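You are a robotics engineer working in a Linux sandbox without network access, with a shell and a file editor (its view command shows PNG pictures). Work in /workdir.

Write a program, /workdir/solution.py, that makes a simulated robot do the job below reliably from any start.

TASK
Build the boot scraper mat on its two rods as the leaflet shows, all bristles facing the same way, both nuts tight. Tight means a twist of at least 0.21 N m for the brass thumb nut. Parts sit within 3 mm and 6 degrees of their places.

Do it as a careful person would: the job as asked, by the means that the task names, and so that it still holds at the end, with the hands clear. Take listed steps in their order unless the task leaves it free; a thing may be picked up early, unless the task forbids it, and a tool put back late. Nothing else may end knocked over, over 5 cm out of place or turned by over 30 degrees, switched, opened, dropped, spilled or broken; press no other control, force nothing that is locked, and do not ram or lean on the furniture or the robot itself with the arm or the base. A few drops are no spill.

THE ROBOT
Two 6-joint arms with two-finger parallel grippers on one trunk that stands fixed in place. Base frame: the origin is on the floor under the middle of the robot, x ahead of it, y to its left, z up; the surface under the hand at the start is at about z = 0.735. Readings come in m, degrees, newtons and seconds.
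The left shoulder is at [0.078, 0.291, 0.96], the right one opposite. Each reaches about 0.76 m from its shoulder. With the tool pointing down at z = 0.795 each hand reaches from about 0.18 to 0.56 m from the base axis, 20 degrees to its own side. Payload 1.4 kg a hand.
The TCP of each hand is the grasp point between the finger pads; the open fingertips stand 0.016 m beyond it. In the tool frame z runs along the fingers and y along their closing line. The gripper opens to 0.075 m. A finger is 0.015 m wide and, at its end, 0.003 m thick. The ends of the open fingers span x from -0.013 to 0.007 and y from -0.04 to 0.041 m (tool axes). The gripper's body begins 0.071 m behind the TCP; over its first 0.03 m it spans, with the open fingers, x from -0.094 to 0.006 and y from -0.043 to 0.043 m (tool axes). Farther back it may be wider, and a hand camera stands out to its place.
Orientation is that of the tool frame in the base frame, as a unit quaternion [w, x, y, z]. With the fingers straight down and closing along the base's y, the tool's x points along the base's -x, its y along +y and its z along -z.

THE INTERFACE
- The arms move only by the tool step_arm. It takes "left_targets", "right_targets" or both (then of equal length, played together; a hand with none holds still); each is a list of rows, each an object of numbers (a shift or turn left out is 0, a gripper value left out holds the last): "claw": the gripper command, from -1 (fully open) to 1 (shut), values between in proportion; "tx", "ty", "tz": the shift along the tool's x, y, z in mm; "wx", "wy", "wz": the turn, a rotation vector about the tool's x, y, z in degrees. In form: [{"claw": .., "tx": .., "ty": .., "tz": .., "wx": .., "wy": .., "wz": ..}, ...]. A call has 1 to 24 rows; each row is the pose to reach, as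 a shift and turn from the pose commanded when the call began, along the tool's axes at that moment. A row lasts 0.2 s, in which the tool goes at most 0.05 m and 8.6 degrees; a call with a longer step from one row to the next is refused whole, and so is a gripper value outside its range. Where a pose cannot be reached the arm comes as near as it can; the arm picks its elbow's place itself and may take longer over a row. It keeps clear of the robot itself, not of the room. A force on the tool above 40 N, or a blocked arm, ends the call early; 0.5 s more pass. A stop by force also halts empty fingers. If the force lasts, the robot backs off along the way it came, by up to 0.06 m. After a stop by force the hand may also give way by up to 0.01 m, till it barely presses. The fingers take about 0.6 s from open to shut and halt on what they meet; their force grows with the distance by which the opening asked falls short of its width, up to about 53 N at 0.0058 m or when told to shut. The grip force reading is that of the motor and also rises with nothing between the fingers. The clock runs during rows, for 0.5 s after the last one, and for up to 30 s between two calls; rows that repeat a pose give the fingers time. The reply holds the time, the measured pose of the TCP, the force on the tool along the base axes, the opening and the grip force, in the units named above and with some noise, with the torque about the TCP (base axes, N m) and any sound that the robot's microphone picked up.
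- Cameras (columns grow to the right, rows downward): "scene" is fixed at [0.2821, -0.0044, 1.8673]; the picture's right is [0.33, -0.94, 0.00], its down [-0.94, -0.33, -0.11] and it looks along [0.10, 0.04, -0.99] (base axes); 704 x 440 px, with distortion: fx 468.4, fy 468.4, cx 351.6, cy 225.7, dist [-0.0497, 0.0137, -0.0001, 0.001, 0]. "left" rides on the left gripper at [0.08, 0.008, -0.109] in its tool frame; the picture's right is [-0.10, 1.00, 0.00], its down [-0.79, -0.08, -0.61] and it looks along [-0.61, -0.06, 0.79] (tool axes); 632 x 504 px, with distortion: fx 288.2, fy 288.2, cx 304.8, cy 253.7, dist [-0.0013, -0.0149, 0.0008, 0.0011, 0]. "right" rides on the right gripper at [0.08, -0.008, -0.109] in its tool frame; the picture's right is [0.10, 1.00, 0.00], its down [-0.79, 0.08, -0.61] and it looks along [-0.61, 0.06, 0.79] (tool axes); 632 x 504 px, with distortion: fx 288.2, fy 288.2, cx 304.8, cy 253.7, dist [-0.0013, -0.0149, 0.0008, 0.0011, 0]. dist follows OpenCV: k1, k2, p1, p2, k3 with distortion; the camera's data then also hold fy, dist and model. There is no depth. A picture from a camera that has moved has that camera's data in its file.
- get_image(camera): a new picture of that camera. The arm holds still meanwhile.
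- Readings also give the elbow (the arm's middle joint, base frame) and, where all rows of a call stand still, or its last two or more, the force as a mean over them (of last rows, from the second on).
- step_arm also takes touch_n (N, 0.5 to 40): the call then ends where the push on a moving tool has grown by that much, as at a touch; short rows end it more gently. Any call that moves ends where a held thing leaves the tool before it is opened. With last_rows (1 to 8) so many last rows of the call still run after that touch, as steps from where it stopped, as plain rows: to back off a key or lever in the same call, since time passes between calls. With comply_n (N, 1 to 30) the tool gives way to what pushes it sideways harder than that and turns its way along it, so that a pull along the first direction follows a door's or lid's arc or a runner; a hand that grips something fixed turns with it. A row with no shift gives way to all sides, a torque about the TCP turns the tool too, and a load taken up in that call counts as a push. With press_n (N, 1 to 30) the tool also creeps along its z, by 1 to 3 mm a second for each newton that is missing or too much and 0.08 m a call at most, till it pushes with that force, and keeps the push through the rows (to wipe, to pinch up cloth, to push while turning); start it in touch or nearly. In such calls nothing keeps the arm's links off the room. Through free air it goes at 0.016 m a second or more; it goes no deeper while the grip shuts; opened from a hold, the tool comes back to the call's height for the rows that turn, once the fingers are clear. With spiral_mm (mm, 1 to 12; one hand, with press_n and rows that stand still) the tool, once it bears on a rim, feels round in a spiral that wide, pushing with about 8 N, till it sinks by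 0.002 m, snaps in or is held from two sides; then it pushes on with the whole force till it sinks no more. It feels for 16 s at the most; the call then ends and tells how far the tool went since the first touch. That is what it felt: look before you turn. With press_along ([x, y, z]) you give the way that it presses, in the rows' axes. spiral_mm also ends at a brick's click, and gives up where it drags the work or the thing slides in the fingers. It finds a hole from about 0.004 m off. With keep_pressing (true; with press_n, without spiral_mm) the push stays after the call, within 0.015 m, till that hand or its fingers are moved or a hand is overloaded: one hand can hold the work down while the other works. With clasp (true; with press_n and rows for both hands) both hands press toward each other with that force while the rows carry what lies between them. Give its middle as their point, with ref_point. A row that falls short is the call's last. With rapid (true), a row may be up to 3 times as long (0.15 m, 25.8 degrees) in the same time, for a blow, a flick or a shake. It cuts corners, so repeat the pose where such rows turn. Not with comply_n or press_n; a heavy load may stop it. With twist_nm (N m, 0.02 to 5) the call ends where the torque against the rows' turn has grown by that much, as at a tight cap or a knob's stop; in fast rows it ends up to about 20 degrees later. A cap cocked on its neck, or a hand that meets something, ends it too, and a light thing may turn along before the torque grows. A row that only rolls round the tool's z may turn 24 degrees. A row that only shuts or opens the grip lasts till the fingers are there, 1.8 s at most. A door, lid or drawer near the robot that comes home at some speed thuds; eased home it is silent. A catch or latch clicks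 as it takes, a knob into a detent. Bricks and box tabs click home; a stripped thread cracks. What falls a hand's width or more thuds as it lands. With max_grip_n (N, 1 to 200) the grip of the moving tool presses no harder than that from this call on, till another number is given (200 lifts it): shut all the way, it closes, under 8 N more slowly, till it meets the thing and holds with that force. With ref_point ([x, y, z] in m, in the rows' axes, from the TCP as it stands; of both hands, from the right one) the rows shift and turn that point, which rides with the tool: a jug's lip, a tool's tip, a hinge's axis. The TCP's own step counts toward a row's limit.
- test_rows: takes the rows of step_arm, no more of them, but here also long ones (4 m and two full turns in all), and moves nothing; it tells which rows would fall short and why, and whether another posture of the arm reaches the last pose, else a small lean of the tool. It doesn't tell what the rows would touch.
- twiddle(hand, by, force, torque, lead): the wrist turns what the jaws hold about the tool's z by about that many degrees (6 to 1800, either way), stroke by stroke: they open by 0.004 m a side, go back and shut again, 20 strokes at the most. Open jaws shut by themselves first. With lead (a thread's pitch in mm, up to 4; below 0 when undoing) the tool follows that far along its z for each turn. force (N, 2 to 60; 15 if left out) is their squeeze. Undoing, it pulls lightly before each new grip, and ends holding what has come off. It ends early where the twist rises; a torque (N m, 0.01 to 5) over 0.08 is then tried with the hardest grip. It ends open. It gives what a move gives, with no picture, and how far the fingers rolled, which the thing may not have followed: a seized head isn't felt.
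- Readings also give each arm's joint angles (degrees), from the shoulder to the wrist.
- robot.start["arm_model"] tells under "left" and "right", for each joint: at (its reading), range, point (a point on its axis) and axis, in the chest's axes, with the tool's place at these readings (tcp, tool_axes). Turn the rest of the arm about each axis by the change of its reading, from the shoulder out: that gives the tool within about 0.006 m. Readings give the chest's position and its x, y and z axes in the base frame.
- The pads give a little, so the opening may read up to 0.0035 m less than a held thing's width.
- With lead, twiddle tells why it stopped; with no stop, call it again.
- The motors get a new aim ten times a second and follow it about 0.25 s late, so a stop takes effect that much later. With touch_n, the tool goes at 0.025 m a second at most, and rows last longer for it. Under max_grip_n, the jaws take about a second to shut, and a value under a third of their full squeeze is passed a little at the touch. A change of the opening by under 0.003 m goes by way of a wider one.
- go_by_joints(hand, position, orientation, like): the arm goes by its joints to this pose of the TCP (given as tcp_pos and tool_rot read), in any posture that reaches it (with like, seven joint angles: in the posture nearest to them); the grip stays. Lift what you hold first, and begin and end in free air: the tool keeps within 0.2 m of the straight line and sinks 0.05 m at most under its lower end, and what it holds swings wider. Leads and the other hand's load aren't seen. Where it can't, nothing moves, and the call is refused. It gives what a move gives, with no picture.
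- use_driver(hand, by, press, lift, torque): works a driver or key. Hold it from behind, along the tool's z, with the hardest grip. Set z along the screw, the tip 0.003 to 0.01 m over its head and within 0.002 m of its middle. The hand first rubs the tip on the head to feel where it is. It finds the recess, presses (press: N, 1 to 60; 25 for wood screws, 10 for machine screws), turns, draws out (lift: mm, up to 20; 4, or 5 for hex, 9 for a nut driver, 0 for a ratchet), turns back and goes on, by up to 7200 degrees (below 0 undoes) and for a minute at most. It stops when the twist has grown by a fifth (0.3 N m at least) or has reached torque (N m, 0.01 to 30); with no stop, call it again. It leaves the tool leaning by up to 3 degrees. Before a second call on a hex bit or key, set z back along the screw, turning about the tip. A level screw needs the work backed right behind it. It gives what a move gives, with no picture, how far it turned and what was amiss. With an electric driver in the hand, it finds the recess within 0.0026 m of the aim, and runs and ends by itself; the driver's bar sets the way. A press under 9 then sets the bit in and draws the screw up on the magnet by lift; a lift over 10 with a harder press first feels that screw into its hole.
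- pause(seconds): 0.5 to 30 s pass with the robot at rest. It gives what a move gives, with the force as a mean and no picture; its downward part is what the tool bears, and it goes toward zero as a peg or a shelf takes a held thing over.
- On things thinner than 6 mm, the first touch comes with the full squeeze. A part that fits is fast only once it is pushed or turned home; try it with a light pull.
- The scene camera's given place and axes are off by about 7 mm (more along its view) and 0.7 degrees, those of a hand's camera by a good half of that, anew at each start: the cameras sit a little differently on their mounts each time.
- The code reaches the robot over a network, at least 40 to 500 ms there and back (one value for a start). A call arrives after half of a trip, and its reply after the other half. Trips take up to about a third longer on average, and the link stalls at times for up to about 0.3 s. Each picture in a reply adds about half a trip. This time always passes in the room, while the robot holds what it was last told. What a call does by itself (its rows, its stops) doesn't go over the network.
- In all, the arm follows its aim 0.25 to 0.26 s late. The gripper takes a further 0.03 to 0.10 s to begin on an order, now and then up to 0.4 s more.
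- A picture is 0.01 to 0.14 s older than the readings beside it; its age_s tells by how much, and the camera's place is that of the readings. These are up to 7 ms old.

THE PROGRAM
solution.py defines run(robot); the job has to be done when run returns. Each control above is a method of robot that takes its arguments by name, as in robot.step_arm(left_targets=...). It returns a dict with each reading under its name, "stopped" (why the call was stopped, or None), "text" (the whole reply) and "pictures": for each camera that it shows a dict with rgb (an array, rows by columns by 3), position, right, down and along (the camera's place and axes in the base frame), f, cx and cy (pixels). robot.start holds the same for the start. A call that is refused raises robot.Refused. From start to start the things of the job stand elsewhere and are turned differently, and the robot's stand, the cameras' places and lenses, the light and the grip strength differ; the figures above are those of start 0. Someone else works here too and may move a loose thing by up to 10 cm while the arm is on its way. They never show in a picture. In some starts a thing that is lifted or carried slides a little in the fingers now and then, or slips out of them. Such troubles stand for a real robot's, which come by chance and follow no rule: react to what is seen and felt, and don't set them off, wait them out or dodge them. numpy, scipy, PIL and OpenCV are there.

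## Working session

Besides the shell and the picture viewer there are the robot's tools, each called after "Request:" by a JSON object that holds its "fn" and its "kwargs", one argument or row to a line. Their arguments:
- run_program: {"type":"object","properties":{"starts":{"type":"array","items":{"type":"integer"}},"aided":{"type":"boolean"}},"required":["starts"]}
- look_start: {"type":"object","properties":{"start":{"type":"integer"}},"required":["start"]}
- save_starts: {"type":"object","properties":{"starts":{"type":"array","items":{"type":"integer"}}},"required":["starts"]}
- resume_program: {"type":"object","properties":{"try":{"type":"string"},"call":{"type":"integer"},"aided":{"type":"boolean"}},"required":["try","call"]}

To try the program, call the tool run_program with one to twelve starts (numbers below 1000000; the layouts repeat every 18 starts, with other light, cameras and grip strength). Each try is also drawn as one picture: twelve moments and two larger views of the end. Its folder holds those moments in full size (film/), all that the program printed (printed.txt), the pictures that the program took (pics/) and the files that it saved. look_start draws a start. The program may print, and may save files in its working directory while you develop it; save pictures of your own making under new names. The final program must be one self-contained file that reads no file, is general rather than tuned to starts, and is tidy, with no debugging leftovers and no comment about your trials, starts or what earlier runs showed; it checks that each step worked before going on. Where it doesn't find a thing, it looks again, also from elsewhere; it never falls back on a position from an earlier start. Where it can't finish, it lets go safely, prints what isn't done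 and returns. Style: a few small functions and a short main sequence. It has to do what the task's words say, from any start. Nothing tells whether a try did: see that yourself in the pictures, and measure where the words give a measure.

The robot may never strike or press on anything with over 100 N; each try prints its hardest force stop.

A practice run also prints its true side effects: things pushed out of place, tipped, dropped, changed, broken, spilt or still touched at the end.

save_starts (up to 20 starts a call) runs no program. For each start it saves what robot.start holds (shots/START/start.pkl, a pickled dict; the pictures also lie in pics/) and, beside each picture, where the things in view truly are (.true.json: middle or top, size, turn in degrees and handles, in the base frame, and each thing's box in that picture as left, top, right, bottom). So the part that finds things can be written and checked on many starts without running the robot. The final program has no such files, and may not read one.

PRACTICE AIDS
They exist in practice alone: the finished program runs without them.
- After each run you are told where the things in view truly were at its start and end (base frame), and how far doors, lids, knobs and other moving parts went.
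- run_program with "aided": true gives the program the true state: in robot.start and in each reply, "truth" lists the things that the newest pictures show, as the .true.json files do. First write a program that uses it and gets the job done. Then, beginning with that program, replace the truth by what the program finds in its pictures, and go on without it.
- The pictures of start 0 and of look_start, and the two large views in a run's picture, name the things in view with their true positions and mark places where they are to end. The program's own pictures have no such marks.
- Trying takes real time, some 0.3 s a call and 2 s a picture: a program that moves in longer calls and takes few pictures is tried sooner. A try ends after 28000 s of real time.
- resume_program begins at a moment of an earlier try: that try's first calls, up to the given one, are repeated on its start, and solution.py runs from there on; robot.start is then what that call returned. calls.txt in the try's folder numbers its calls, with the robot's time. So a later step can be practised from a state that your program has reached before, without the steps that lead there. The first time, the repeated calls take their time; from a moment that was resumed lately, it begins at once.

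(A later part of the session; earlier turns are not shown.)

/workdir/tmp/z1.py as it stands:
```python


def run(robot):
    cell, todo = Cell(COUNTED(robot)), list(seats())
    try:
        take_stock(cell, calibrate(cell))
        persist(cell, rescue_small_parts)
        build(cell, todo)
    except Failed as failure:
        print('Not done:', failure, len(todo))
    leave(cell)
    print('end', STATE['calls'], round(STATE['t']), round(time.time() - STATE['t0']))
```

View /workdir/tmp/a.png

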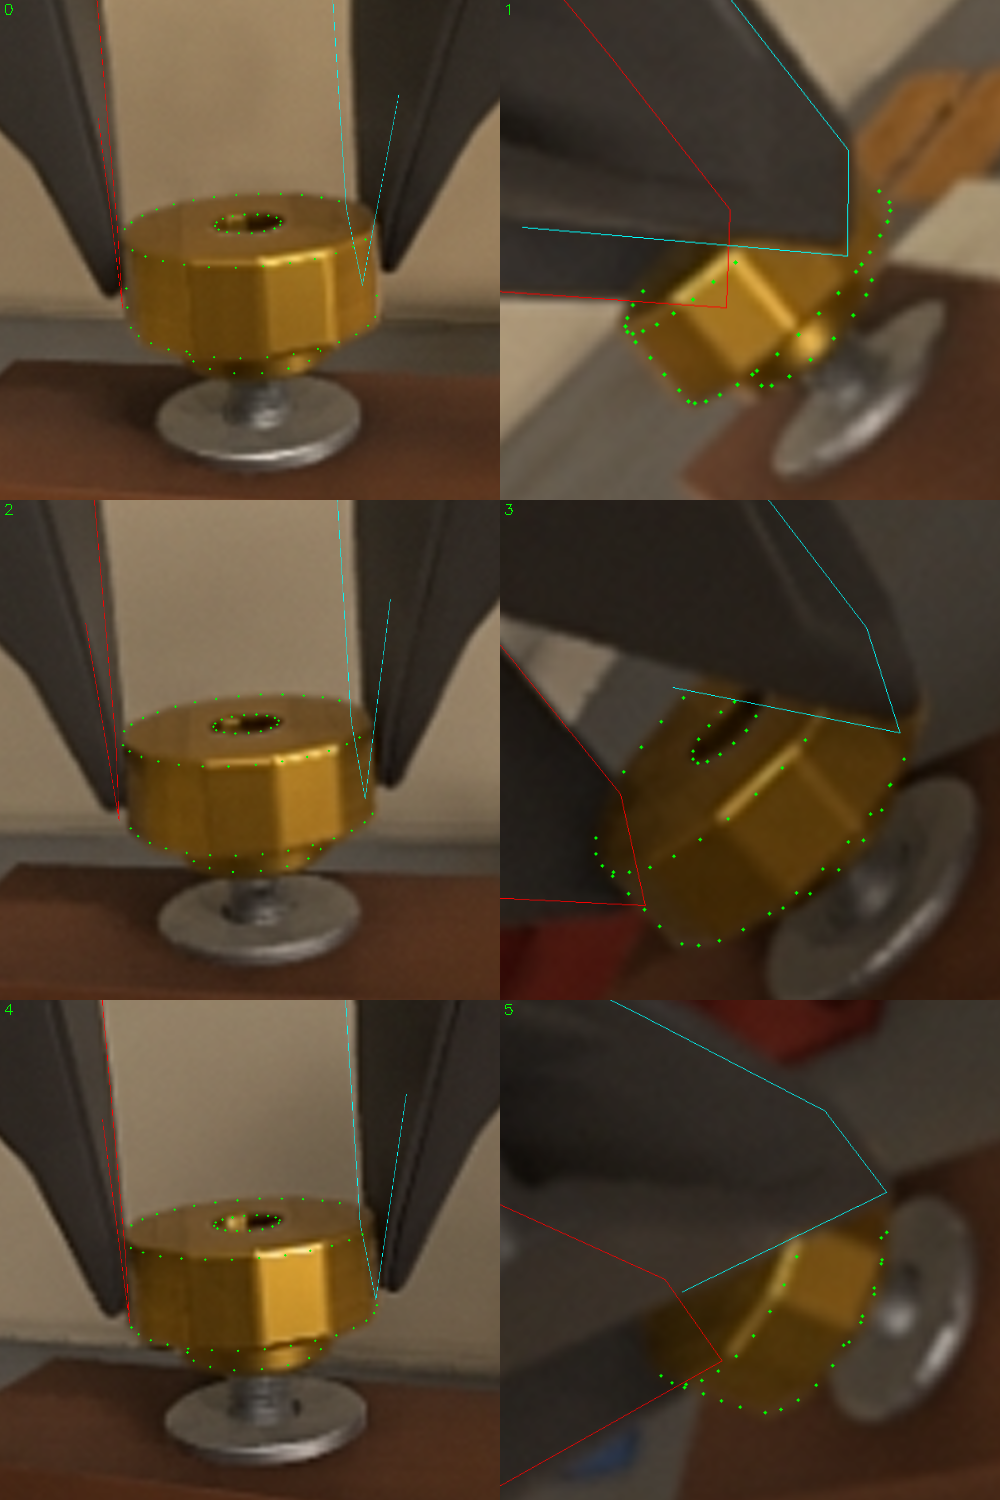

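```bash
cd /workdir && wc -l src/*.py tmp/z1.py && cat src/a_base.py src/a_debug.py src/d_parts.py
```

```text
  269 src/a_base.py
   65 src/a_debug.py
  285 src/b_view.py
  108 src/c_model.py
   97 src/d_parts.py
  121 src/e_arm.py
  190 src/f_cell.py
   63 src/g_survey.py
  180 src/h_pick.py
  194 src/i_thread.py
   84 src/j_long.py
   79 src/k_nut.py
  124 src/m_main.py
   12 tmp/z1.py
 1871 total
"""Builds the boot scraper mat on its two rods.

Places are 4x4 poses in the fixture's frame: the origin lies on the board under the middle of the
base slat, x points away from the robot, y to its left, z up. Lengths are metres, angles degrees.
"""
from collections import namedtuple
from copy import copy
from itertools import product

import cv2
import numpy as np
from numpy.linalg import inv, norm
from scipy.linalg import block_diag
from scipy.optimize import linprog
from scipy.spatial.transform import Rotation

RNG = np.random.default_rng(0)


class Failed(Exception):
    """A step did not work."""


class Lost(Failed):
    """A part is not where it was thought to be."""


# ---------------------------------------------------------------- poses

def shift(x=0.0, y=0.0, z=0.0):
    pose = np.eye(4)
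    pose[:3, 3] = x, y, z
    return pose


def turn(axis, degrees):
    """Turns about axis 0, 1 or 2: one pose for each angle given."""
    angle = np.radians(degrees)
    pose = np.tile(np.eye(4), np.shape(angle) + (1, 1))
    i, j = (axis + 1) % 3, (axis + 2) % 3
    pose[..., i, i] = pose[..., j, j] = np.cos(angle)
    pose[..., j, i], pose[..., i, j] = np.sin(angle), -np.sin(angle)
    return pose


def to_pose(step):
    """Poses from steps: a shift, then a rotation vector."""
    steps = np.array(step, float).reshape(-1, 6)
    poses = np.tile(np.eye(4), (len(steps), 1, 1))
    poses[:, :3, :3], poses[:, :3, 3] = Rotation.from_rotvec(steps[:, 3:], degrees=True).as_matrix(), steps[:, :3]
    return poses.reshape(np.shape(step)[:-1] + (4, 4))


def to_step(pose):
    turns = Rotation.from_matrix(pose[..., :3, :3].reshape(-1, 3, 3)).as_rotvec(degrees=True)
    return np.concatenate([pose[..., :3, 3], turns.reshape(pose.shape[:-2] + (3,))], -1)


def place(pose, points):
    return points @ np.swapaxes(pose[..., :3, :3], -1, -2) + pose[..., None, :3, 3]


def unit(vectors):
    return vectors / (norm(vectors, axis=-1, keepdims=True) + 1e-12)


def heading(pose):
    return np.degrees(np.arctan2(pose[1, 0], pose[0, 0]))


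def pointing(yaw, lean):
    """The tool pointing down, leant forward by lean and turned by yaw; its fingers close level."""
    return turn(2, yaw) @ turn(1, 180.0 - np.asarray(lean))


# ---------------------------------------------------------------- shapes

Box = namedtuple('Box', 'middle half colour')
Round = namedtuple('Round', 'middle radius half colour')
Ridge = namedtuple('Ridge', 'corners outward colour')

TABLE_Z, BOARD_LEVEL = -0.012, 0.747
ROD_Y, ROD_RADIUS, ROD_TOP = 0.095, 0.0039, 0.216
BASE_TOP = 0.018
BOARD = Box((-0.038, 0.0005, TABLE_Z / 2), (0.1665, 0.3985, -TABLE_Z / 2), 'board')
BASE = Box((0, 0, 0.0086), (0.0179, 0.1347, 0.0086), 'dark')
RAILS = [Box((side * 0.0255, 0, 0.007), (0.0069, 0.0945, 0.007), 'light') for side in (1, -1)]
STOPS = [Box((0, side * 0.1424, 0.007), (0.0128, 0.0064, 0.007), 'light') for side in (1, -1)]
RODS = [Round((0, side * ROD_Y, 0.117), ROD_RADIUS, 0.0985, 'any') for side in (1, -1)]
PEGS = [Round((x, 0.142, 0.006), 0.0068, 0.006, 'light') for x in (-0.155, -0.09)]

Outline = namedtuple('Outline', 'points outward weight colour')


def box_outline(box, eye):
    """The edges of a box that show from eye; its rims weigh more than its creases."""
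    half, eye = np.array(box.half), eye - box.middle
    for axis, *signs in product(range(3), (1, -1), (1, -1)):
        across = [(axis + 1) % 3, (axis + 2) % 3]
        facing = signs * eye[across] > half[across]
        if facing.any():
            count = int(np.clip(half[axis] / 0.005, 2, 30))
            points = np.zeros((count, 3))
            points[:, across] = signs * half[across]
            points[:, axis] = np.linspace(-1, 1, count) * (half[axis] - 0.003)
            outward = unit(np.cross(np.eye(3)[axis], points - eye))
            outward *= np.sign((outward * (points - points * np.eye(3)[axis])).sum(1))[:, None]
            foot = axis != 2 and points[0, 2] < 0
            faint = foot or facing.all() or box.colour == 'coir'
            yield points + box.middle, outward, 0.4 if faint else 1.0, '' if facing.all() else box.colour


def round_outline(body, eye):
    """The rims and flanks of an upright cylinder that show from eye; with no height it is a hole's mouth."""
    eye = eye - body.middle
    angles = np.linspace(0, 2 * np.pi, 32 if body.radius > 0.008 else 16, endpoint=False)
    radial = np.c_[np.cos(angles), np.sin(angles), 0 * angles]
    near = radial @ eye > body.radius
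    for end in (1, -1) if body.half else (1,):
        points = radial * body.radius + [0, 0, end * body.half]
        outward = unit(np.cross(np.cross([0, 0, 1], radial), points - eye))
        open_end = end * eye[2] > body.half
        outward *= np.sign(outward @ [0, 0, end] * ~np.bool_(open_end) + (outward * radial).sum(1) * open_end)[:, None]
        rim = (near != open_end) if body.half else np.full(len(near), open_end)
        yield points[rim] + body.middle, outward[rim], 1.0, body.colour
        if open_end and body.half > 0.004 and body.radius > 0.008:
            yield points[near] + body.middle, outward[near], 0.4, ''
    if body.half > 0.002 and norm(eye[:2]) > body.radius:
        heights = np.linspace(-1, 1, int(np.clip(body.half / 0.0012, 3, 50))) * (body.half - 0.0015)
        for side in (1, -1):
            angle = np.arctan2(eye[1], eye[0]) + side * np.arccos(body.radius / norm(eye[:2]))
            outward = np.tile([np.cos(angle), np.sin(angle), 0], (len(heights), 1))
            yield outward * body.radius + np.outer(heights, [0, 0, 1]) + body.middle, outward, 1.0, body.colour


def ridge_outline(ridge, eye):
    """A chain of straight edges that always shows."""
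    for start, end in zip(ridge.corners, ridge.corners[1:]):
        points = np.linspace(start, end, int(norm(np.subtract(end, start)) / 0.002) + 2)
        outward = unit(np.cross(np.subtract(end, start), points - eye))
        yield points, outward * np.sign(outward @ ridge.outward)[:, None], 1.0, ridge.colour


def outline(shape, eye):
    """Points along the edges of a shape (a list of boxes, rounds and ridges), seen from eye in its own frame."""
    tracers = {Box: box_outline, Round: round_outline, Ridge: ridge_outline}
    edges = [edge for body in shape for edge in tracers[type(body)](body, eye)]
    counts = [len(edge[0]) for edge in edges]
    points, outward, weight, colour = zip(*edges)
    return Outline(np.vstack(points), np.vstack(outward), np.repeat(weight, counts), np.repeat(colour, counts))


def blocks_of(shape, pose=np.eye(4)):
    """A shape's solid bodies, each as a pose, half sizes and a radius by which it is wider all round."""
    return [(pose @ shift(*body.middle), np.array(body.half), 0.0) if isinstance(body, Box) else
            (pose @ shift(*body.middle), np.array([0, 0, body.half]), body.radius)
            for body in shape if not isinstance(body, Ridge) and body.half]


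def gap_to_blocks(balls, blocks):
    """For each set of balls, the least distance to the blocks, up to 0.06 m."""
    flat = balls.reshape(-1, 4)
    gaps = np.full(len(flat), 0.06)
    low, high = flat[:, :3].T - flat[:, 3] - 0.06, flat[:, :3].T + flat[:, 3] + 0.06
    for pose, half, radius in blocks:
        reach = abs(pose[:3, :3]) @ half + radius
        near = np.flatnonzero(low[2] < pose[2, 3] + reach[2])
        for axis in (0, 1):
            near = near[(low[axis, near] < pose[axis, 3] + reach[axis]) & (high[axis, near] > pose[axis, 3] - reach[axis])]
        x, y, z = np.maximum(abs((flat[near, :3] - pose[:3, 3]) @ pose[:3, :3]) - half, 0).T
        gaps[near] = np.minimum(gaps[near], np.hypot(np.maximum(np.hypot(x, y) - radius, 0), z) - flat[near, 3])
    return gaps.reshape(balls.shape[:-1]).min(-1)


def gap_to_balls(balls, others):
    """For each set of balls, the least distance to the other balls."""
    balls, others = balls.astype(np.float32), others.astype(np.float32)
    squares = (balls[..., :3] ** 2).sum(-1)[..., None] + (others[..., :3] ** 2).sum(-1)[..., None, :]
    apart = np.sqrt(abs(squares - 2 * balls[..., :3] @ np.swapaxes(others[..., :3], -1, -2)))
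    return ((apart - others[..., None, :, 3]).min(-1) - balls[..., 3]).min(-1)


def place_balls(pose, balls):
    centres = place(pose, balls[:, :3])
    return np.concatenate([centres, np.broadcast_to(balls[:, 3:], centres.shape[:-1] + (1,))], -1)


# ---------------------------------------------------------------- the arm's build

READ_ZERO = np.array([0, 0, 90, 0, 90, 0])
READ_RANGE = np.array([[-148, -70, 22, -88, 2, -118], [173, 118, 175, 88, 178, 118]])
UPPER_ARM, FOREARM, WRIST = 0.264, (0.245, 0.06), 0.074
FLANGE = turn(1, 90) @ shift(0.044, 0, 0.1664)
FINGERTIP, FULL_OPENING = 0.016, 0.075
LINKS = ((2, shift()), (1, shift(0.02)), (1, shift(z=UPPER_ARM)), (1, shift(FOREARM[0], 0, FOREARM[1])),
         (2, shift(WRIST)), (0, shift()))


def link_frames(joints):
    """The frames of the six links and of the tool, from the foot of the arm."""
    frames, pose = [], np.eye(4)
    for k, (axis, offset) in enumerate(LINKS):
        pose = pose @ offset @ turn(axis, joints[..., k])
        frames.append(pose)
    return frames + [pose @ FLANGE]


def solve_joints(tool):
    """The joint angles, elbow up, for tool poses from the foot of the arm; NaN where out of reach."""
    hand = tool @ inv(FLANGE)
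    swing = np.degrees(np.arctan2(hand[..., 1, 3], hand[..., 0, 3]))
    hand = turn(2, -swing) @ hand
    pitch = np.arctan2(-hand[..., 2, 0], hand[..., 0, 0])
    out, up = hand[..., 0, 3] - 0.02 - WRIST * np.cos(pitch), hand[..., 2, 3] + WRIST * np.sin(pitch)
    forearm = np.hypot(*FOREARM)
    bend = (out ** 2 + up ** 2 - UPPER_ARM ** 2 - forearm ** 2) / (2 * UPPER_ARM * forearm)
    bend = np.arccos(np.where(abs(bend) < 1, bend, np.nan))
    shoulder = np.degrees(np.arctan2(out, up) - np.arctan2(forearm * np.sin(bend), UPPER_ARM + forearm * np.cos(bend)))
    elbow = np.degrees(bend + np.arctan2(FOREARM[1], FOREARM[0])) - 90
    wrist = (np.degrees(pitch) - shoulder - elbow + 180) % 360 - 180
    yaw = np.degrees(np.arcsin(np.clip(hand[..., 1, 0], -1, 1)))
    rolled = turn(2, -yaw) @ turn(1, -np.degrees(pitch)) @ hand
    roll = np.degrees(np.arctan2(rolled[..., 2, 1], rolled[..., 1, 1]))
    return np.stack([swing, shoulder, elbow, wrist, yaw, roll], -1)


def gravity_torques(joints):
    """Roughly what the arm's own weight puts on each joint, in N m."""
    frames = link_frames(joints)
    masses = ((1, (0, 0, 0.13), 1.5), (2, (0.12, 0, 0.05), 1.0), (3, (0.05, 0, 0.02), 0.5), (5, (0.05, 0, 0), 1.0))
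    torques = np.zeros(np.shape(joints))
    for (k, (axis, _)), (link, centre, mass) in product(enumerate(LINKS), masses):
        if link >= k:
            lever = (frames[link] @ np.r_[centre, 1])[..., :3] - frames[k][..., :3, 3]
            torques[..., k] += (np.cross(lever, [0, 0, -9.8 * mass]) * frames[k][..., :3, axis]).sum(-1)
    return torques


def beads(start, end, radius, count=None):
    """Balls (x, y, z, radius) in a row."""
    count = count or int(norm(np.subtract(end, start)) / (1.2 * radius)) + 2
    return np.c_[np.linspace(start, end, count), np.full(count, radius)]


def hand_balls(opening):
    """Balls that fill the gripper and its camera, in the tool's frame."""
    balls = [beads((-0.044, 0, -0.105), (-0.044, 0, -0.19), 0.031), beads((-0.01, 0, -0.118), (0.07, 0, -0.118), 0.007),
             beads((0.087, 0, -0.118), (0.087, 0, -0.118), 0.018, 1), beads((-0.082, -0.01, -0.095), (-0.082, 0.01, -0.095), 0.016)]
    balls += [beads((-0.084, y, -0.073), (-0.005, y, -0.073), 0.014) for y in (-0.031, -0.01, 0.01, 0.031)]
    rows = ((0.0145, -0.005, 0.0015), (0.011, -0.009, 0.002), (0.006, -0.014, 0.0025), (0, -0.02, 0.003),
            (-0.008, -0.028, 0.0038), (-0.018, -0.038, 0.005), (-0.031, -0.053, 0.008), (-0.048, -0.096, 0.0125))
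    for side, (z, back, radius) in product((1, -1), rows):
        y = side * (opening / 2 + radius)
        balls.append(beads((back + radius, y, z), (0.007 - radius, y, z), radius, 5 if z > -0.005 else 6))
    return np.vstack(balls)


LINK_BALLS = {1: beads((0, 0, 0.035), (0, 0, UPPER_ARM), 0.042, 7),
              2: np.vstack([beads((0, 0, 0), (0.04, 0, 0.05), 0.048), beads((0.08, 0, 0.06), (0.245, 0, 0.06), 0.038)]),
              3: np.vstack([beads((0, 0, 0), (0.03, 0, 0.02), 0.04), beads((WRIST, 0, 0.05), (WRIST, 0, 0.07), 0.034)])}


def finger_edges(opening):
    """The rims of the two fingers as the hand's own camera sees them, in the tool's frame."""
    outer = np.array([(7, 2.3, 12), (7, 5.9, -8), (7, 10.1, -20), (7, 19.7, -45)]) / 1000
    inner = np.array([(-6.3, 0, 14.2), (-16, 0, 4), (-23, 0, -6), (-34.5, 0, -25)]) / 1000
    tip = np.array([(7, 1.6, 13.6), (7, 0.2, 13.6)]) / 1000
    return [Ridge((corners + [0, opening / 2, 0]) * [1, side, 1], np.multiply(outward, [1, side, 1]), 'black')
            for side in (1, -1) for corners, outward in ((outer, (0, 1, 0)), (inner, (0, -1, 0)), (tip, (0, 0, 1)))]


import pickle, time, os
np.set_printoptions(suppress=True, linewidth=220, precision=4, legacy='1.25')
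LOGF = open('debug.txt', 'w') if __name__ != 'dev' else None
SENDS = open('sends.pkl', 'wb') if __name__ != 'dev' else None
STATE = dict(t=0, n=0, calls=0, t0=time.time())
MM = np.array([1e3, 1e3, 1e3, 1, 1, 1])
def STEP(pose): return (to_step(pose) * MM).round(1)
def DEBUG(*a):
    if LOGF is not None or STATE.get('loud'): print('[%d %.0fs c%.0f]' % (STATE['calls'], STATE['t'], time.process_time()), *a, file=LOGF, flush=True)
def TRACE(arm, batch, options, reply):
    if LOGF is None: return
    STATE['t'] = reply['t']
    extra = [l for l in reply['text'].split('\n') if not l.startswith(('t:', 'left_', 'right_', 'chest', 'left joints allow', 'right joints allow'))]
    DEBUG('   send', arm.name[0], len(batch), options or '', 'err', ((link_frames(arm.read)[-1] - link_frames(batch[-1])[-1])[:3, 3] * 1e3).round(1),
          'F', reply[arm.name + '_contact_force'], 'M', reply[arm.name + '_moment'], 'w', arm.opening, reply['stopped'] or '', *extra)
    pickle.dump((STATE['calls'], arm.name, np.array(batch), arm.read, arm.joints, options, {k: v for k, v in reply.items() if k not in ('pictures', 'truth')}, arm.load and arm.load.kind.name), SENDS); SENDS.flush()
def SHOW(tag, views, shape, pose, zoom=None):
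    if LOGF is None: return
    STATE['n'] += 1; ims = []
    for view in views:
        k = 1.5 if zoom is None else 4
        im = cv2.resize(view.picture['rgb'], None, fx=k, fy=k, interpolation=cv2.INTER_CUBIC)
        for u, v in (view.project(place(pose, view.edges(shape, pose)[0].points)) + .5) * k - .5:
            cv2.circle(im, (int(round(u * 16)), int(round(v * 16))), 14 if zoom is None or zoom < .1 else 30, (0, 255, 0), -1, cv2.LINE_AA, 4)
        if zoom is not None:
            u, v = np.clip(view.project(pose[:3, 3]) * k, 0, im.shape[1::-1]).astype(int); r = int(np.clip(zoom * k * 288 / norm(view.eye - pose[:3, 3]), 20, 1200))
            im = cv2.warpAffine(im, np.array([[1., 0, r - u], [0, 1, r - v]]), (2 * r, 2 * r))
            im = cv2.resize(im, (600, 600), interpolation=cv2.INTER_AREA)
        ims.append(im[::-1, ::-1, ::-1])
    name = 'v%03d_%d_%s.jpg' % (STATE['n'], STATE['calls'], tag); cv2.imwrite(name, np.hstack(ims)); DEBUG('   show', name)
def DUMP(name, data):
    if LOGF is not None: pickle.dump(data, open(name + '.pkl', 'wb'))
def VIEWS(tag, views, *more):
    DUMP('w%d_%s' % (STATE['calls'], tag), ([(v.picture, v.pose, v.white, v.balls, v.blocks, v.spread) for v in views], *more))
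class COUNTED:
    def __init__(self, robot): self.robot, self.start, self.Refused = robot, robot.start, robot.Refused
    def __getattr__(self, name):
        def call(**k):
            STATE['calls'] += 1
            return getattr(self.robot, name)(**k)
        return call
def CHECKPOINT(cell, tag=''):
    if LOGF is None: return
    cell.arms[0].send(np.array([cell.arms[0].aim]))
    DEBUG('CHECKPOINT', STATE['calls'], tag)
    DUMP('state%d' % STATE['calls'], dict(calls=STATE['calls'], cell={k: v for k, v in cell.__dict__.items() if k not in ('robot', 'parts', 'arms')},
        models=[arm.model.__dict__ | {'sightings': [tuple(s) for s in arm.model.sightings]} for arm in cell.arms],
        arms=[{k: v for k, v in a.__dict__.items() if k not in ('robot', 'model', 'other', 'load', 'reply', 'view')} for a in cell.arms],
        pictures={a.name: a.view.picture for a in cell.arms}, loads=[cell.parts.index(a.load) if a.load else None for a in cell.arms],
        parts=[p.__dict__ | {'kind': p.kind.name} for p in cell.parts]))
def RESTORE(robot, path):
    state = pickle.load(open(path, 'rb')); now = robot.start
    robot.start = pickle.load(open('/workdir/shots/0/start.pkl', 'rb'))
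    cell = Cell(robot); robot.start = now
    cell.__dict__.update(state['cell']); STATE['calls'] = state['calls']
    for p in state['parts']:
        part = Part(next(k for k in KINDS if k.name == p['kind']), p['pose']); part.__dict__.update({k: v for k, v in p.items() if k != 'kind'}); cell.parts.append(part)
    for arm, model, data, load in zip(cell.arms, state['models'], state['arms'], state['loads']):
        arm.model.__dict__.update(model); arm.model.sightings = [Sighting(*s) for s in model['sightings']]
        arm.__dict__.update(data); arm.load = None if load is None else cell.parts[load]
        if LOGF is not None: arm.note(now)
        arm.view = View(state['pictures'][arm.name], np.eye(4), arm.white)
    return cell


# ---------------------------------------------------------------- the parts

Kind = namedtuple('Kind', 'name count shape height width long waist bite sink caught release')

HOLE = 0.0045
SLAT = Kind('slat', 3, [BASE] + [Round((0, y, 0.0174), HOLE, 0, '') for y in (ROD_Y, -ROD_Y)], 0.018, 0.036, True, 0.011, 0.008, 0.016, 0.007, 0.025)
BAR = Kind('bristle bar', 3, [Box((0.0047, 0, 0.011), (0.0133, 0.1346, 0.0109), 'light'),
                              Box((-0.018, 0, 0.0108), (0.0094, 0.1313, 0.0085), 'coir')]
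           + [Round((0, y, 0.0219), HOLE, 0, '') for y in (ROD_Y, -ROD_Y)], 0.022, 0.046, True, 0.012, 0.009, 0.018, 0.007, 0.029)
SPACER = Kind('spacer', 8, [Round((0, 0, 0.0078), 0.01175, 0.0074, 'black'), Round((0, 0, 0.0155), HOLE, 0, '')],
              0.016, 0.024, False, 0.0095, 0.007, 0.012, 0.006, 0.04)
WASHER = Kind('washer', 2, [Round((0, 0, 0.001), 0.01175, 0.001, 'any'), Round((0, 0, 0.002), 0.0043, 0, '')],
              0.002, 0.024, False, 0.001, 0.006, 0.007, 0.004, 0.04)
NUT = Kind('nut', 2, [Round((0, 0, 0.0096), 0.0145, 0.005, 'brass'), Round((0, 0, 0.0023), 0.008, 0.0023, 'brass'),
                      Round((0, 0, 0.015), 0.0038, 0, '')], 0.015, 0.0295, False, 0.01, 0.0065, 0.012, 0.002, 0.046)
KINDS = (BAR, SLAT, SPACER, NUT, WASHER)
CRADLE = [BASE] + RAILS + STOPS


class Part:
    """A part, with its pose: the origin is under its middle, a long part lies along y, bristles to -x."""

    def __init__(self, kind, pose):
        self.kind, self.pose, self.placed = kind, pose, False

    def blocks(self):
        return blocks_of(self.kind.shape, self.pose)

    def balls(self):
        """Balls that fill it, in its own frame."""
        if self.kind.long:
            middle = 0.018 - self.kind.width / 2
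            return np.vstack([beads((middle + x, -0.125, self.kind.height / 2), (middle + x, 0.125, self.kind.height / 2),
                                    self.kind.height / 2, 14) for x in np.array([-0.5, 0.5]) * (self.kind.width - self.kind.height)])
        radius = min(self.kind.height / 2, 0.006)
        rim = place(turn(2, np.arange(0, 360, 45)), np.array([[self.kind.width / 2 - radius, 0, self.kind.height / 2]]))[:, 0]
        return np.c_[rim, np.full(8, radius)]


def ground_under(point):
    """The height of what lies under a point: a peg, the board or the table."""
    if min(norm(point[:2] - peg.middle[:2]) for peg in PEGS) < 0.008:
        return 0.012
    return 0.0 if (abs(point[:2] - BOARD.middle[:2]) < BOARD.half[:2]).all() else TABLE_Z


def resting(kind, pose, bias=0.0):
    """The pose with which a part lies at that place; a long one may tip over the board's edge, the sooner for bias."""
    level = shift(*pose[:2, 3]) @ turn(2, heading(pose))
    if not kind.long:
        return shift(z=ground_under(pose[:3, 3])) @ level
    middle, half = kind.shape[0][:2]
    sole = np.array(list(product(np.linspace(-half[0], half[0], 5), np.linspace(-half[1], half[1], 28), [0])))
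    ground = [ground_under(point) for point in place(level @ shift(middle[0]), sole)]
    height, across, along = linprog([1, bias, 0], -np.c_[np.ones(len(sole)), sole[:, :2]], np.negative(ground), bounds=(None, None)).x
    return level @ shift(middle[0], 0, height) @ turn(1, -np.degrees(across)) @ turn(0, np.degrees(along)) @ shift(-middle[0])


def fit_lying(views, kind, guess):
    """Fits a part that lies within about a centimetre of the guess; a washer's guess is its peg."""
    if kind is WASHER:
        return refine(views, kind.shape, guess, doubt(0.0008, 0.0004, 1, 0))
    rough = np.diag([0.008, 0.008, 0.003, 1.5, 3, 3]) if kind.long else doubt(0.008, 0.001, 1, 0)
    fine = np.diag([0.004, 0.004, 0.001, 0.7, 2, 2]) if kind.long else doubt(0.004, 0.0005, 0.5, 0)
    fits = []
    for bias in (-0.006, 0.006, 0, 0):
        if len(fits) < 2 or max(fit.support for fit in fits) < 0.65:
            pose = search(views, kind.shape, resting(kind, guess, bias), rough, (5, 3, 2), 0.3 * len(fits), 150)
            fits.append(refine(views, kind.shape, resting(kind, pose, bias), fine, pose))
    return max(fits, key=lambda fit: fit.merit)


def best_views(views, kind, pose, count):
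    """The views that show most of a part."""
    def worth(view):
        edge, pixel = view.edges(kind.shape, pose)
        return (edge.weight / pixel).sum() * (1 + unit(view.eye - pose[:3, 3])[2])
    return sorted(views, key=worth, reverse=True)[:count]


def find_parts(views, kind, count, known):
    """Finds up to count parts of a kind that lie about, apart from the known parts."""
    yaws = np.arange(0, 360 if kind is BAR else 180, 5) if kind.long else [0]
    guesses = [shift(*peg.middle) for peg in PEGS] if kind is WASHER else likely_places(top_view(views), kind.shape, yaws, count + 3)
    taken = blocks_of(CRADLE) + [block for part in known for block in part.blocks()]
    fits = [fit_lying(best_views(views, kind, resting(kind, guess), 4), kind, resting(kind, guess)) for guess in guesses]
    parts = []
    for fit in sorted(fits, key=lambda fit: -fit.merit):
        part = Part(kind, fit.pose)
        clear = gap_to_blocks(place_balls(part.pose, part.balls()), taken) > -0.45 * min(kind.height, 0.012)
        DEBUG(kind.name, round(fit.merit, 2), round(fit.contrast, 2), round(fit.support, 2), fit.shown.round(), clear, STEP(part.pose))
        if fit.merit > 0.25 and fit.shown.sum() > 20 and clear and len(parts) < count:
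            parts.append(part)
            taken += part.blocks()
    return parts
```

```bash
cd /workdir && cat src/e_arm.py src/f_cell.py
```

```text
# ---------------------------------------------------------------- moving an arm

ROW_KEYS = ('tx', 'ty', 'tz', 'wx', 'wy', 'wz')
FRICTION = np.array([0.2, 0.4, 0.48, 0.35, 0.4, 0.27])
NOTHING = np.zeros((0, 4))


def paced(waypoints, metres, degrees):
    """Joint angles along a path, so close that the tool goes and turns no more than given between them."""
    rows = []
    for start, end in zip(waypoints, waypoints[1:]):
        fine = np.linspace(start, end, 41)
        tools = link_frames(fine)[-1]
        steps = to_step(inv(tools[:-1]) @ tools[1:])
        cost = np.max([norm(steps[:, :3], axis=1) / metres, norm(steps[:, 3:], axis=1) / degrees,
                       abs(np.diff(fine, axis=0)).max(1) / (1.3 * degrees)], axis=0) + 1e-9
        cost = np.r_[0, np.cumsum(cost)]
        shares = np.interp(np.linspace(0, cost[-1], int(cost[-1]) + 2)[1:], cost, np.linspace(0, 1, 41))
        rows.extend(start + np.outer(shares, end - start))
    return np.array(rows)


def between(start, end, count):
    """Poses on the straight way from start to end."""
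    return start @ to_pose(np.outer(np.linspace(0, 1, count), to_step(inv(start) @ end)))


class Arm:
    """One arm. Joint angles are true ones, apart from those named read and aim."""

    def __init__(self, robot, name):
        self.robot, self.name, self.model = robot, name, Model(name, robot.start)
        self.other = self.white = self.view = self.load = self.hold = self.width = None
        self.claw, self.sag = -1.0, np.zeros(6)
        self.note(robot.start)
        self.aim = self.read

    def note(self, reply):
        self.read = solve_joints(inv(self.model.foot) @ read_pose(reply, self.name))
        self.opening = reply[self.name + '_grip_width']
        self.reply = reply
        if self.load:
            self.load.pose = self.tool @ self.hold

    @property
    def joints(self):
        return self.read + self.model.error(self.read)

    @property
    def tool(self):
        return self.model.tool(self.joints)

    def balls(self, joints=None, opening=None, cargo=None):
        """The balls that fill the links, and those that fill the hand with its cargo."""
        frames = [self.model.stand @ frame for frame in link_frames(self.joints if joints is None else joints)]
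        hand = hand_balls(self.opening if opening is None else opening)
        hand = hand if cargo is None else np.vstack([hand, cargo])
        links = np.concatenate([place_balls(frames[k], balls) for k, balls in LINK_BALLS.items()], -2)
        return links, place_balls(frames[-1], hand)

    def cargo(self):
        """The balls of what it holds, in the tool's frame."""
        return place_balls(self.hold, self.load.balls()) if self.load else NOTHING

    def send(self, aims, **options):
        """Plays rows, given as joint angles to be read; tells why the arm stopped early, if it did."""
        for first in range(0, len(aims), 24):
            batch = aims[first:first + 24]
            steps = to_step(inv(link_frames(self.aim)[-1]) @ link_frames(batch)[-1]) * [1000, 1000, 1000, 1, 1, 1]
            rows = [dict(zip(ROW_KEYS, step), claw=self.claw) for step in steps.tolist()]
            reply = self.robot.step_arm(**{self.name + '_targets': rows}, **options)
            self.note(reply)
            self.other.note(reply)
            self.aim = self.read if reply['stopped'] else batch[-1]
            TRACE(self, batch, options, reply)
            if self.load and self.opening < self.width - 0.008:
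                part, self.load = self.load, None
                raise Lost(f'a {part.kind.name} slipped out of the {self.name} hand')
            if reply['stopped']:
                return reply['stopped']
        return None

    def follow(self, waypoints, metres=0.035, degrees=6.5, **options):
        """Goes by the joints through the waypoints, aiming ahead of each joint by the angle that its friction takes."""
        waypoints = np.atleast_2d(waypoints)
        if np.isnan(waypoints).any():
            raise Failed(f'the {self.name} arm does not reach that far')
        reads = np.vstack([self.read, paced([self.read, *self.model.reading(waypoints)], metres, degrees)])
        if abs(reads[-1] - reads[-2]).max() > 1.5:
            reads = np.vstack([reads[:-1], reads[-2] + np.outer([0.6, 0.9, 1], reads[-1] - reads[-2])])
        aims, behind = [self.aim], self.read
        for read in reads[1:]:
            behind = np.clip(behind, read - 0.08, read + 0.08)
            aims.append(read + self.sag + FRICTION * (read - behind) / 0.08)
        return self.send(paced(aims, 0.048, 8.3), **options)

    def settle(self, waypoints, within=0.0015, **options):
        """Goes to a place in free air and corrects until the fingers are within that distance of it."""
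        goal = np.atleast_2d(waypoints)[-1]
        spots = np.vstack([np.zeros((1, 4)), self.cargo()])[:, :3]
        for _ in range(8):
            stopped = self.follow(waypoints, **options)
            if stopped:
                return stopped
            self.sag, waypoints = self.sag + (0.3 if self.load and self.load.kind.long else 0.1) * (goal - self.joints), goal
            miss = (place(self.tool, spots) - place(self.model.tool(goal), spots)) * [1, 1, 0.5]
            DEBUG('   settle', (abs(miss).max(0) * [1e3, 1e3, 2e3]).round(1), (self.joints - goal).round(2))
            if norm(miss, axis=1).max() < within:
                break
        return None

    def way_to(self, tool, start=None):
        """The joint angles along the straight way to a tool pose."""
        start = self.tool if start is None else start
        return self.model.solve(between(start, tool, int(norm((tool - start)[:3, 3]) / 0.015) + 3)[1:])

    def open(self, opening, **options):
        self.claw = float(np.clip(1 - 2 * opening / FULL_OPENING, -1, 1))
        self.send(np.array([self.aim]), **options)


# ---------------------------------------------------------------- the cell: both arms and what stands round them

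FIXTURE = [BOARD] + CRADLE + RODS
FURNITURE = [Box((0, 0, TABLE_Z - 0.2), (1, 1.5, 0.2), ''), Box((0.455, 0, 0), (0.3, 1.5, 0.05), ''),
             Box((0.475, 0, 0), (0.3, 1.5, 0.26), '')]
ROBOT = [Box((0.045, 0, 0.868), (0.12, 0.46, 0.028), ''), Box((-0.04, 0, 1.0), (0.08, 0.07, 1.0), '')]
ROBOT_BALLS = np.array([[0.06, y, 0.925, 0.055] for y in (0.3, -0.3)])
PARKED = np.array([35, -25, 15, 75, 0, 0])


def stack_to(height, margin=0.0):
    """The room that the stack takes up to that height."""
    return Box((-0.005, 0, height / 2), (0.023 + margin, 0.135 + margin, height / 2), '')


def thinned(count, most):
    """Some ranks below count: all of the first ones, ever fewer of the later ones."""
    return np.unique(np.geomspace(1, count, most).astype(int)) - 1 if count else []


def connect(start, goal, advance, somewhere):
    """A free path, found by growing two trees toward random places and toward each other; or None."""
    def grow(tree, target):
        path = min(tree, key=lambda path: norm(path[-1] - target))
        tree.append(path + [advance(path[-1], target)])
        return tree[-1]

    trees = [[start]], [[goal]]
    for k in range(400):
        one = grow(trees[k % 2], somewhere()) if k else [start]
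        two = grow(trees[1 - k % 2], one[-1])
        if (one[-1] == two[-1]).all():
            return (one + two[-2::-1])[::-1 if k % 2 else 1]
    return None


def shortened(path, advance):
    """The path with its corners cut where that is free."""
    for _ in range(40 * (len(path) > 2)):
        first, last = np.sort(RNG.choice(len(path) - 1, 2, replace=len(path) < 3))
        start, end = (path[k] + np.clip(RNG.uniform(-0.5, 1.5), 0, 1) * (path[k + 1] - path[k]) for k in (first, last))
        if first < last and (advance(start, end) == end).all():
            path = path[:first + 1] + [start, end] + path[last + 1:]
            path = [point for point, before in zip(path, [np.inf] + path) if norm(point - before) > 1e-6]


class Cell:
    def __init__(self, robot):
        self.robot, self.parts = robot, []
        self.arms = left, right = Arm(robot, 'left'), Arm(robot, 'right')
        left.other, right.other = right, left
        self.keep_out = [Box((0, 0, 0), (1.5, 1.5, ROD_TOP + 0.02), '')]

    def loose(self, kind):
        return [part for part in self.parts if part.kind is kind and not part.placed]

    def holder(self, part):
        return next((arm for arm in self.arms if arm.load is part), None)

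    def part_blocks(self, *without):
        return [block for part in self.parts if part not in without and not self.holder(part) for block in part.blocks()]

    def gaps(self, arm, joints, opening=None, cargo=None, without=(), alone=False):
        """For each set of joint angles, the least distance from the arm and its cargo to anything else."""
        links, hand = arm.balls(joints, opening, arm.cargo() if cargo is None else cargo)
        room = blocks_of(FIXTURE + PEGS + FURNITURE) + blocks_of(ROBOT, arm.model.base) + self.part_blocks(*without)
        whole = np.concatenate([links, hand], -2)
        own = np.minimum(gap_to_balls(hand, links[:, :7]), gap_to_balls(hand, place_balls(arm.model.base, ROBOT_BALLS)))
        gaps = np.min([gap_to_blocks(whole, room), gap_to_blocks(hand, blocks_of(self.keep_out)), own - 0.005], axis=0)
        if not alone:
            gaps = np.minimum(gaps, gap_to_balls(whole, np.vstack(arm.other.balls(cargo=arm.other.cargo()))) - 0.012)
        ahead = place(inv(arm.model.stand), links[:, -1, :3])
        folded = (ahead[:, :2] * np.c_[np.cos(np.radians(joints[:, 0])), np.sin(np.radians(joints[:, 0]))]).sum(1) < 0.08
        return np.where(folded, -1, gaps)

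    def route(self, arm, goal, margin=0.018, **options):
        """Waypoints by which the arm gets to the goal clear of everything, or None."""
        ends = np.array([arm.joints, goal])
        end_gaps = self.gaps(arm, ends, **options)

        def advance(start, end):
            joints = np.linspace(start, end, int(abs(end - start).max() / 2.5) + 2)
            relaxed = (end_gaps - 0.001 + 0.0008 * abs(joints[:, None] - ends).max(2)).min(1)
            blocked = (self.gaps(arm, joints, **options) < np.minimum(margin, relaxed))[1:]
            return joints[max(blocked.argmax() - 1, 0)] if blocked.any() else end

        def somewhere():
            nodes = ends[0] + np.clip(RNG.uniform(-0.3, 1.3, (50, 1)), 0, 1) * (ends[1] - ends[0]) + RNG.normal(0, RNG.uniform(5, 40), (50, 6))
            return nodes[(arm.model.room(nodes) > 4).argmax()]

        path = connect(*ends, advance, somewhere) if arm.model.room(goal) > 0 and end_gaps[1] > 0 else None
        return None if path is None else shortened(path, advance)[1:]

    def travel(self, arm, goal, settle=False, **options):
        """Takes the arm to the goal, parking the other one if that is in the way."""
        path = self.route(arm, goal, **options) if self.gaps(arm, goal[None], **options) >= self.gaps(
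            arm, goal[None], alone=True, **options).clip(max=0.012) else None
        if path is None and not arm.other.load:
            self.park(arm.other)
            path = self.route(arm, goal, **options)
        if path is None:
            raise Failed(f'no free way for the {arm.name} arm')
        arm.sag = np.zeros(6)
        stopped = arm.settle(path, 0.003) if settle else arm.follow(path)
        if stopped:
            raise Failed(f'the {arm.name} arm was stopped: {stopped}')

    def make_room(self, arm, joints):
        """Parks the other arm if it would be near the arm at any of these joint angles."""
        if gap_to_balls(np.concatenate(arm.balls(joints, cargo=arm.cargo()), -2), np.vstack(arm.other.balls())).min() < 0.03:
            self.park(arm.other)

    def park(self, arm):
        goal = PARKED * [arm.model.side, 1, 1, 1, 1, 1]
        path = self.route(arm, goal) if abs(arm.joints - goal).max() > 8 else None
        if path is not None:
            arm.follow(path)

    # ------------------------------------------------------------ looking

    def landmarks(self):
        return FIXTURE + [body._replace(middle=part.pose[:3, 3] + body.middle)
                          for part in self.parts if part.placed for body in part.kind.shape if body.half]

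    def screens(self, *without):
        """What may hide a part from a camera, apart from the arms."""
        return blocks_of(CRADLE + RODS) + [block for part in self.parts if part not in without for block in part.blocks()]

    def snap(self, arm):
        """A view from the arm's camera, posed as the arm's model expects it."""
        picture = self.robot.get_image(camera=arm.name)['pictures'][arm.name]
        read = solve_joints(inv(arm.model.foot) @ given_pose(picture) @ inv(arm.model.given_lens))
        arm.view = self.view_of(arm, picture, read, arm.other.joints, arm.other.opening, arm.opening)
        return arm.view

    def view_of(self, arm, picture, read, other_joints, other_opening, opening):
        own = np.vstack(arm.balls(read + arm.model.error(read), opening))
        other = np.vstack(arm.other.balls(other_joints, other_opening)) + [0, 0, 0, 0.0005]
        pose, spread, _ = arm.model.expect(read)
        view = View(picture, pose, arm.white, np.vstack([own, other]), blocks_of(ROBOT, arm.model.base))
        return view.but(spread=spread, taken=(arm, picture, read, other_joints, other_opening, opening))

    def fix(self, view, learn=True):
        """The view with its camera's pose corrected by the fixture's edges in it."""
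        arm, _, read = view.taken[:3]
        screened = view.behind([block for part in self.parts if not part.placed for block in part.blocks()]).but(spread=EXACT)
        widths, attempts = ((8, 5, 3, 2), 10) if len(arm.model.sightings) < 5 else ((3, 2), 2)
        fit = locate([screened], self.landmarks(), np.eye(4), view.spread, widths, attempts)
        DEBUG('fix', arm.name, round(fit.support, 2), round(fit.contrast, 2), fit.shown.round(), STEP(fit.pose), 'sd', (norm(fit.spread, axis=1) * MM).round(1))
        SHOW('fix', [screened], self.landmarks(), fit.pose) if fit.support < 0.6 else None
        if fit.support > 0.6 and learn:
            arm.model.learn(read, view.pose, fit)
            view = self.view_of(*view.taken).but(pose=view.pose)
        return view.corrected(fit, 0.0003) if fit.support > 0.5 else view

    def look(self, arm):
        return self.fix(self.snap(arm))

    def viewpoints(self, arm, target, near, far):
        """Joint angles that bring the target into the open half of the picture, and the cameras' poses there."""
        count = 8000
        tools = pointing(RNG.uniform(-120, 120, count), RNG.uniform(-30, 70, count)) @ turn(2, RNG.uniform(-100, 100, count))
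        spots = unit(RNG.uniform((-0.45, -0.55, 1), (0.45, -0.25, 1), (count, 3))) * RNG.uniform(near, far, (count, 1))
        tools[:, :3, 3] = target - (tools[:, :3, :3] @ place(arm.model.mount, spots)[..., None])[..., 0]
        joints = arm.model.solve(tools)
        usable = arm.model.room(joints) > 7
        return joints[usable], tools[usable] @ arm.model.mount

    def first_free(self, arm, joints, merits, margin):
        """The best of the joint angles that are clear of everything, or None."""
        ranked = joints[np.argsort(-merits)[:900]]
        for first in range(0, len(ranked), 100):
            free = ranked[first:first + 100][self.gaps(arm, ranked[first:first + 100]) > margin]
            if len(free):
                return free[0]
        return None

    def look_down(self, arm, target, near=0.3, far=0.48):
        """A view of the target from as steeply above as may be, in a posture unlike the earlier ones."""
        joints, cameras = self.viewpoints(arm, target, near, far)
        earlier = np.array([sighting.read for sighting in arm.model.sightings] + [arm.read])
        merits = unit(cameras[:, :3, 3] - target)[:, 2] + 0.003 * norm(joints[:, None] - earlier, axis=2).min(1).clip(max=60)
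        goal = self.first_free(arm, joints, merits - 0.001 * norm(joints - arm.joints, axis=1), 0.025)
        if goal is None:
            return []
        self.travel(arm, goal)
        return [self.look(arm)]
```

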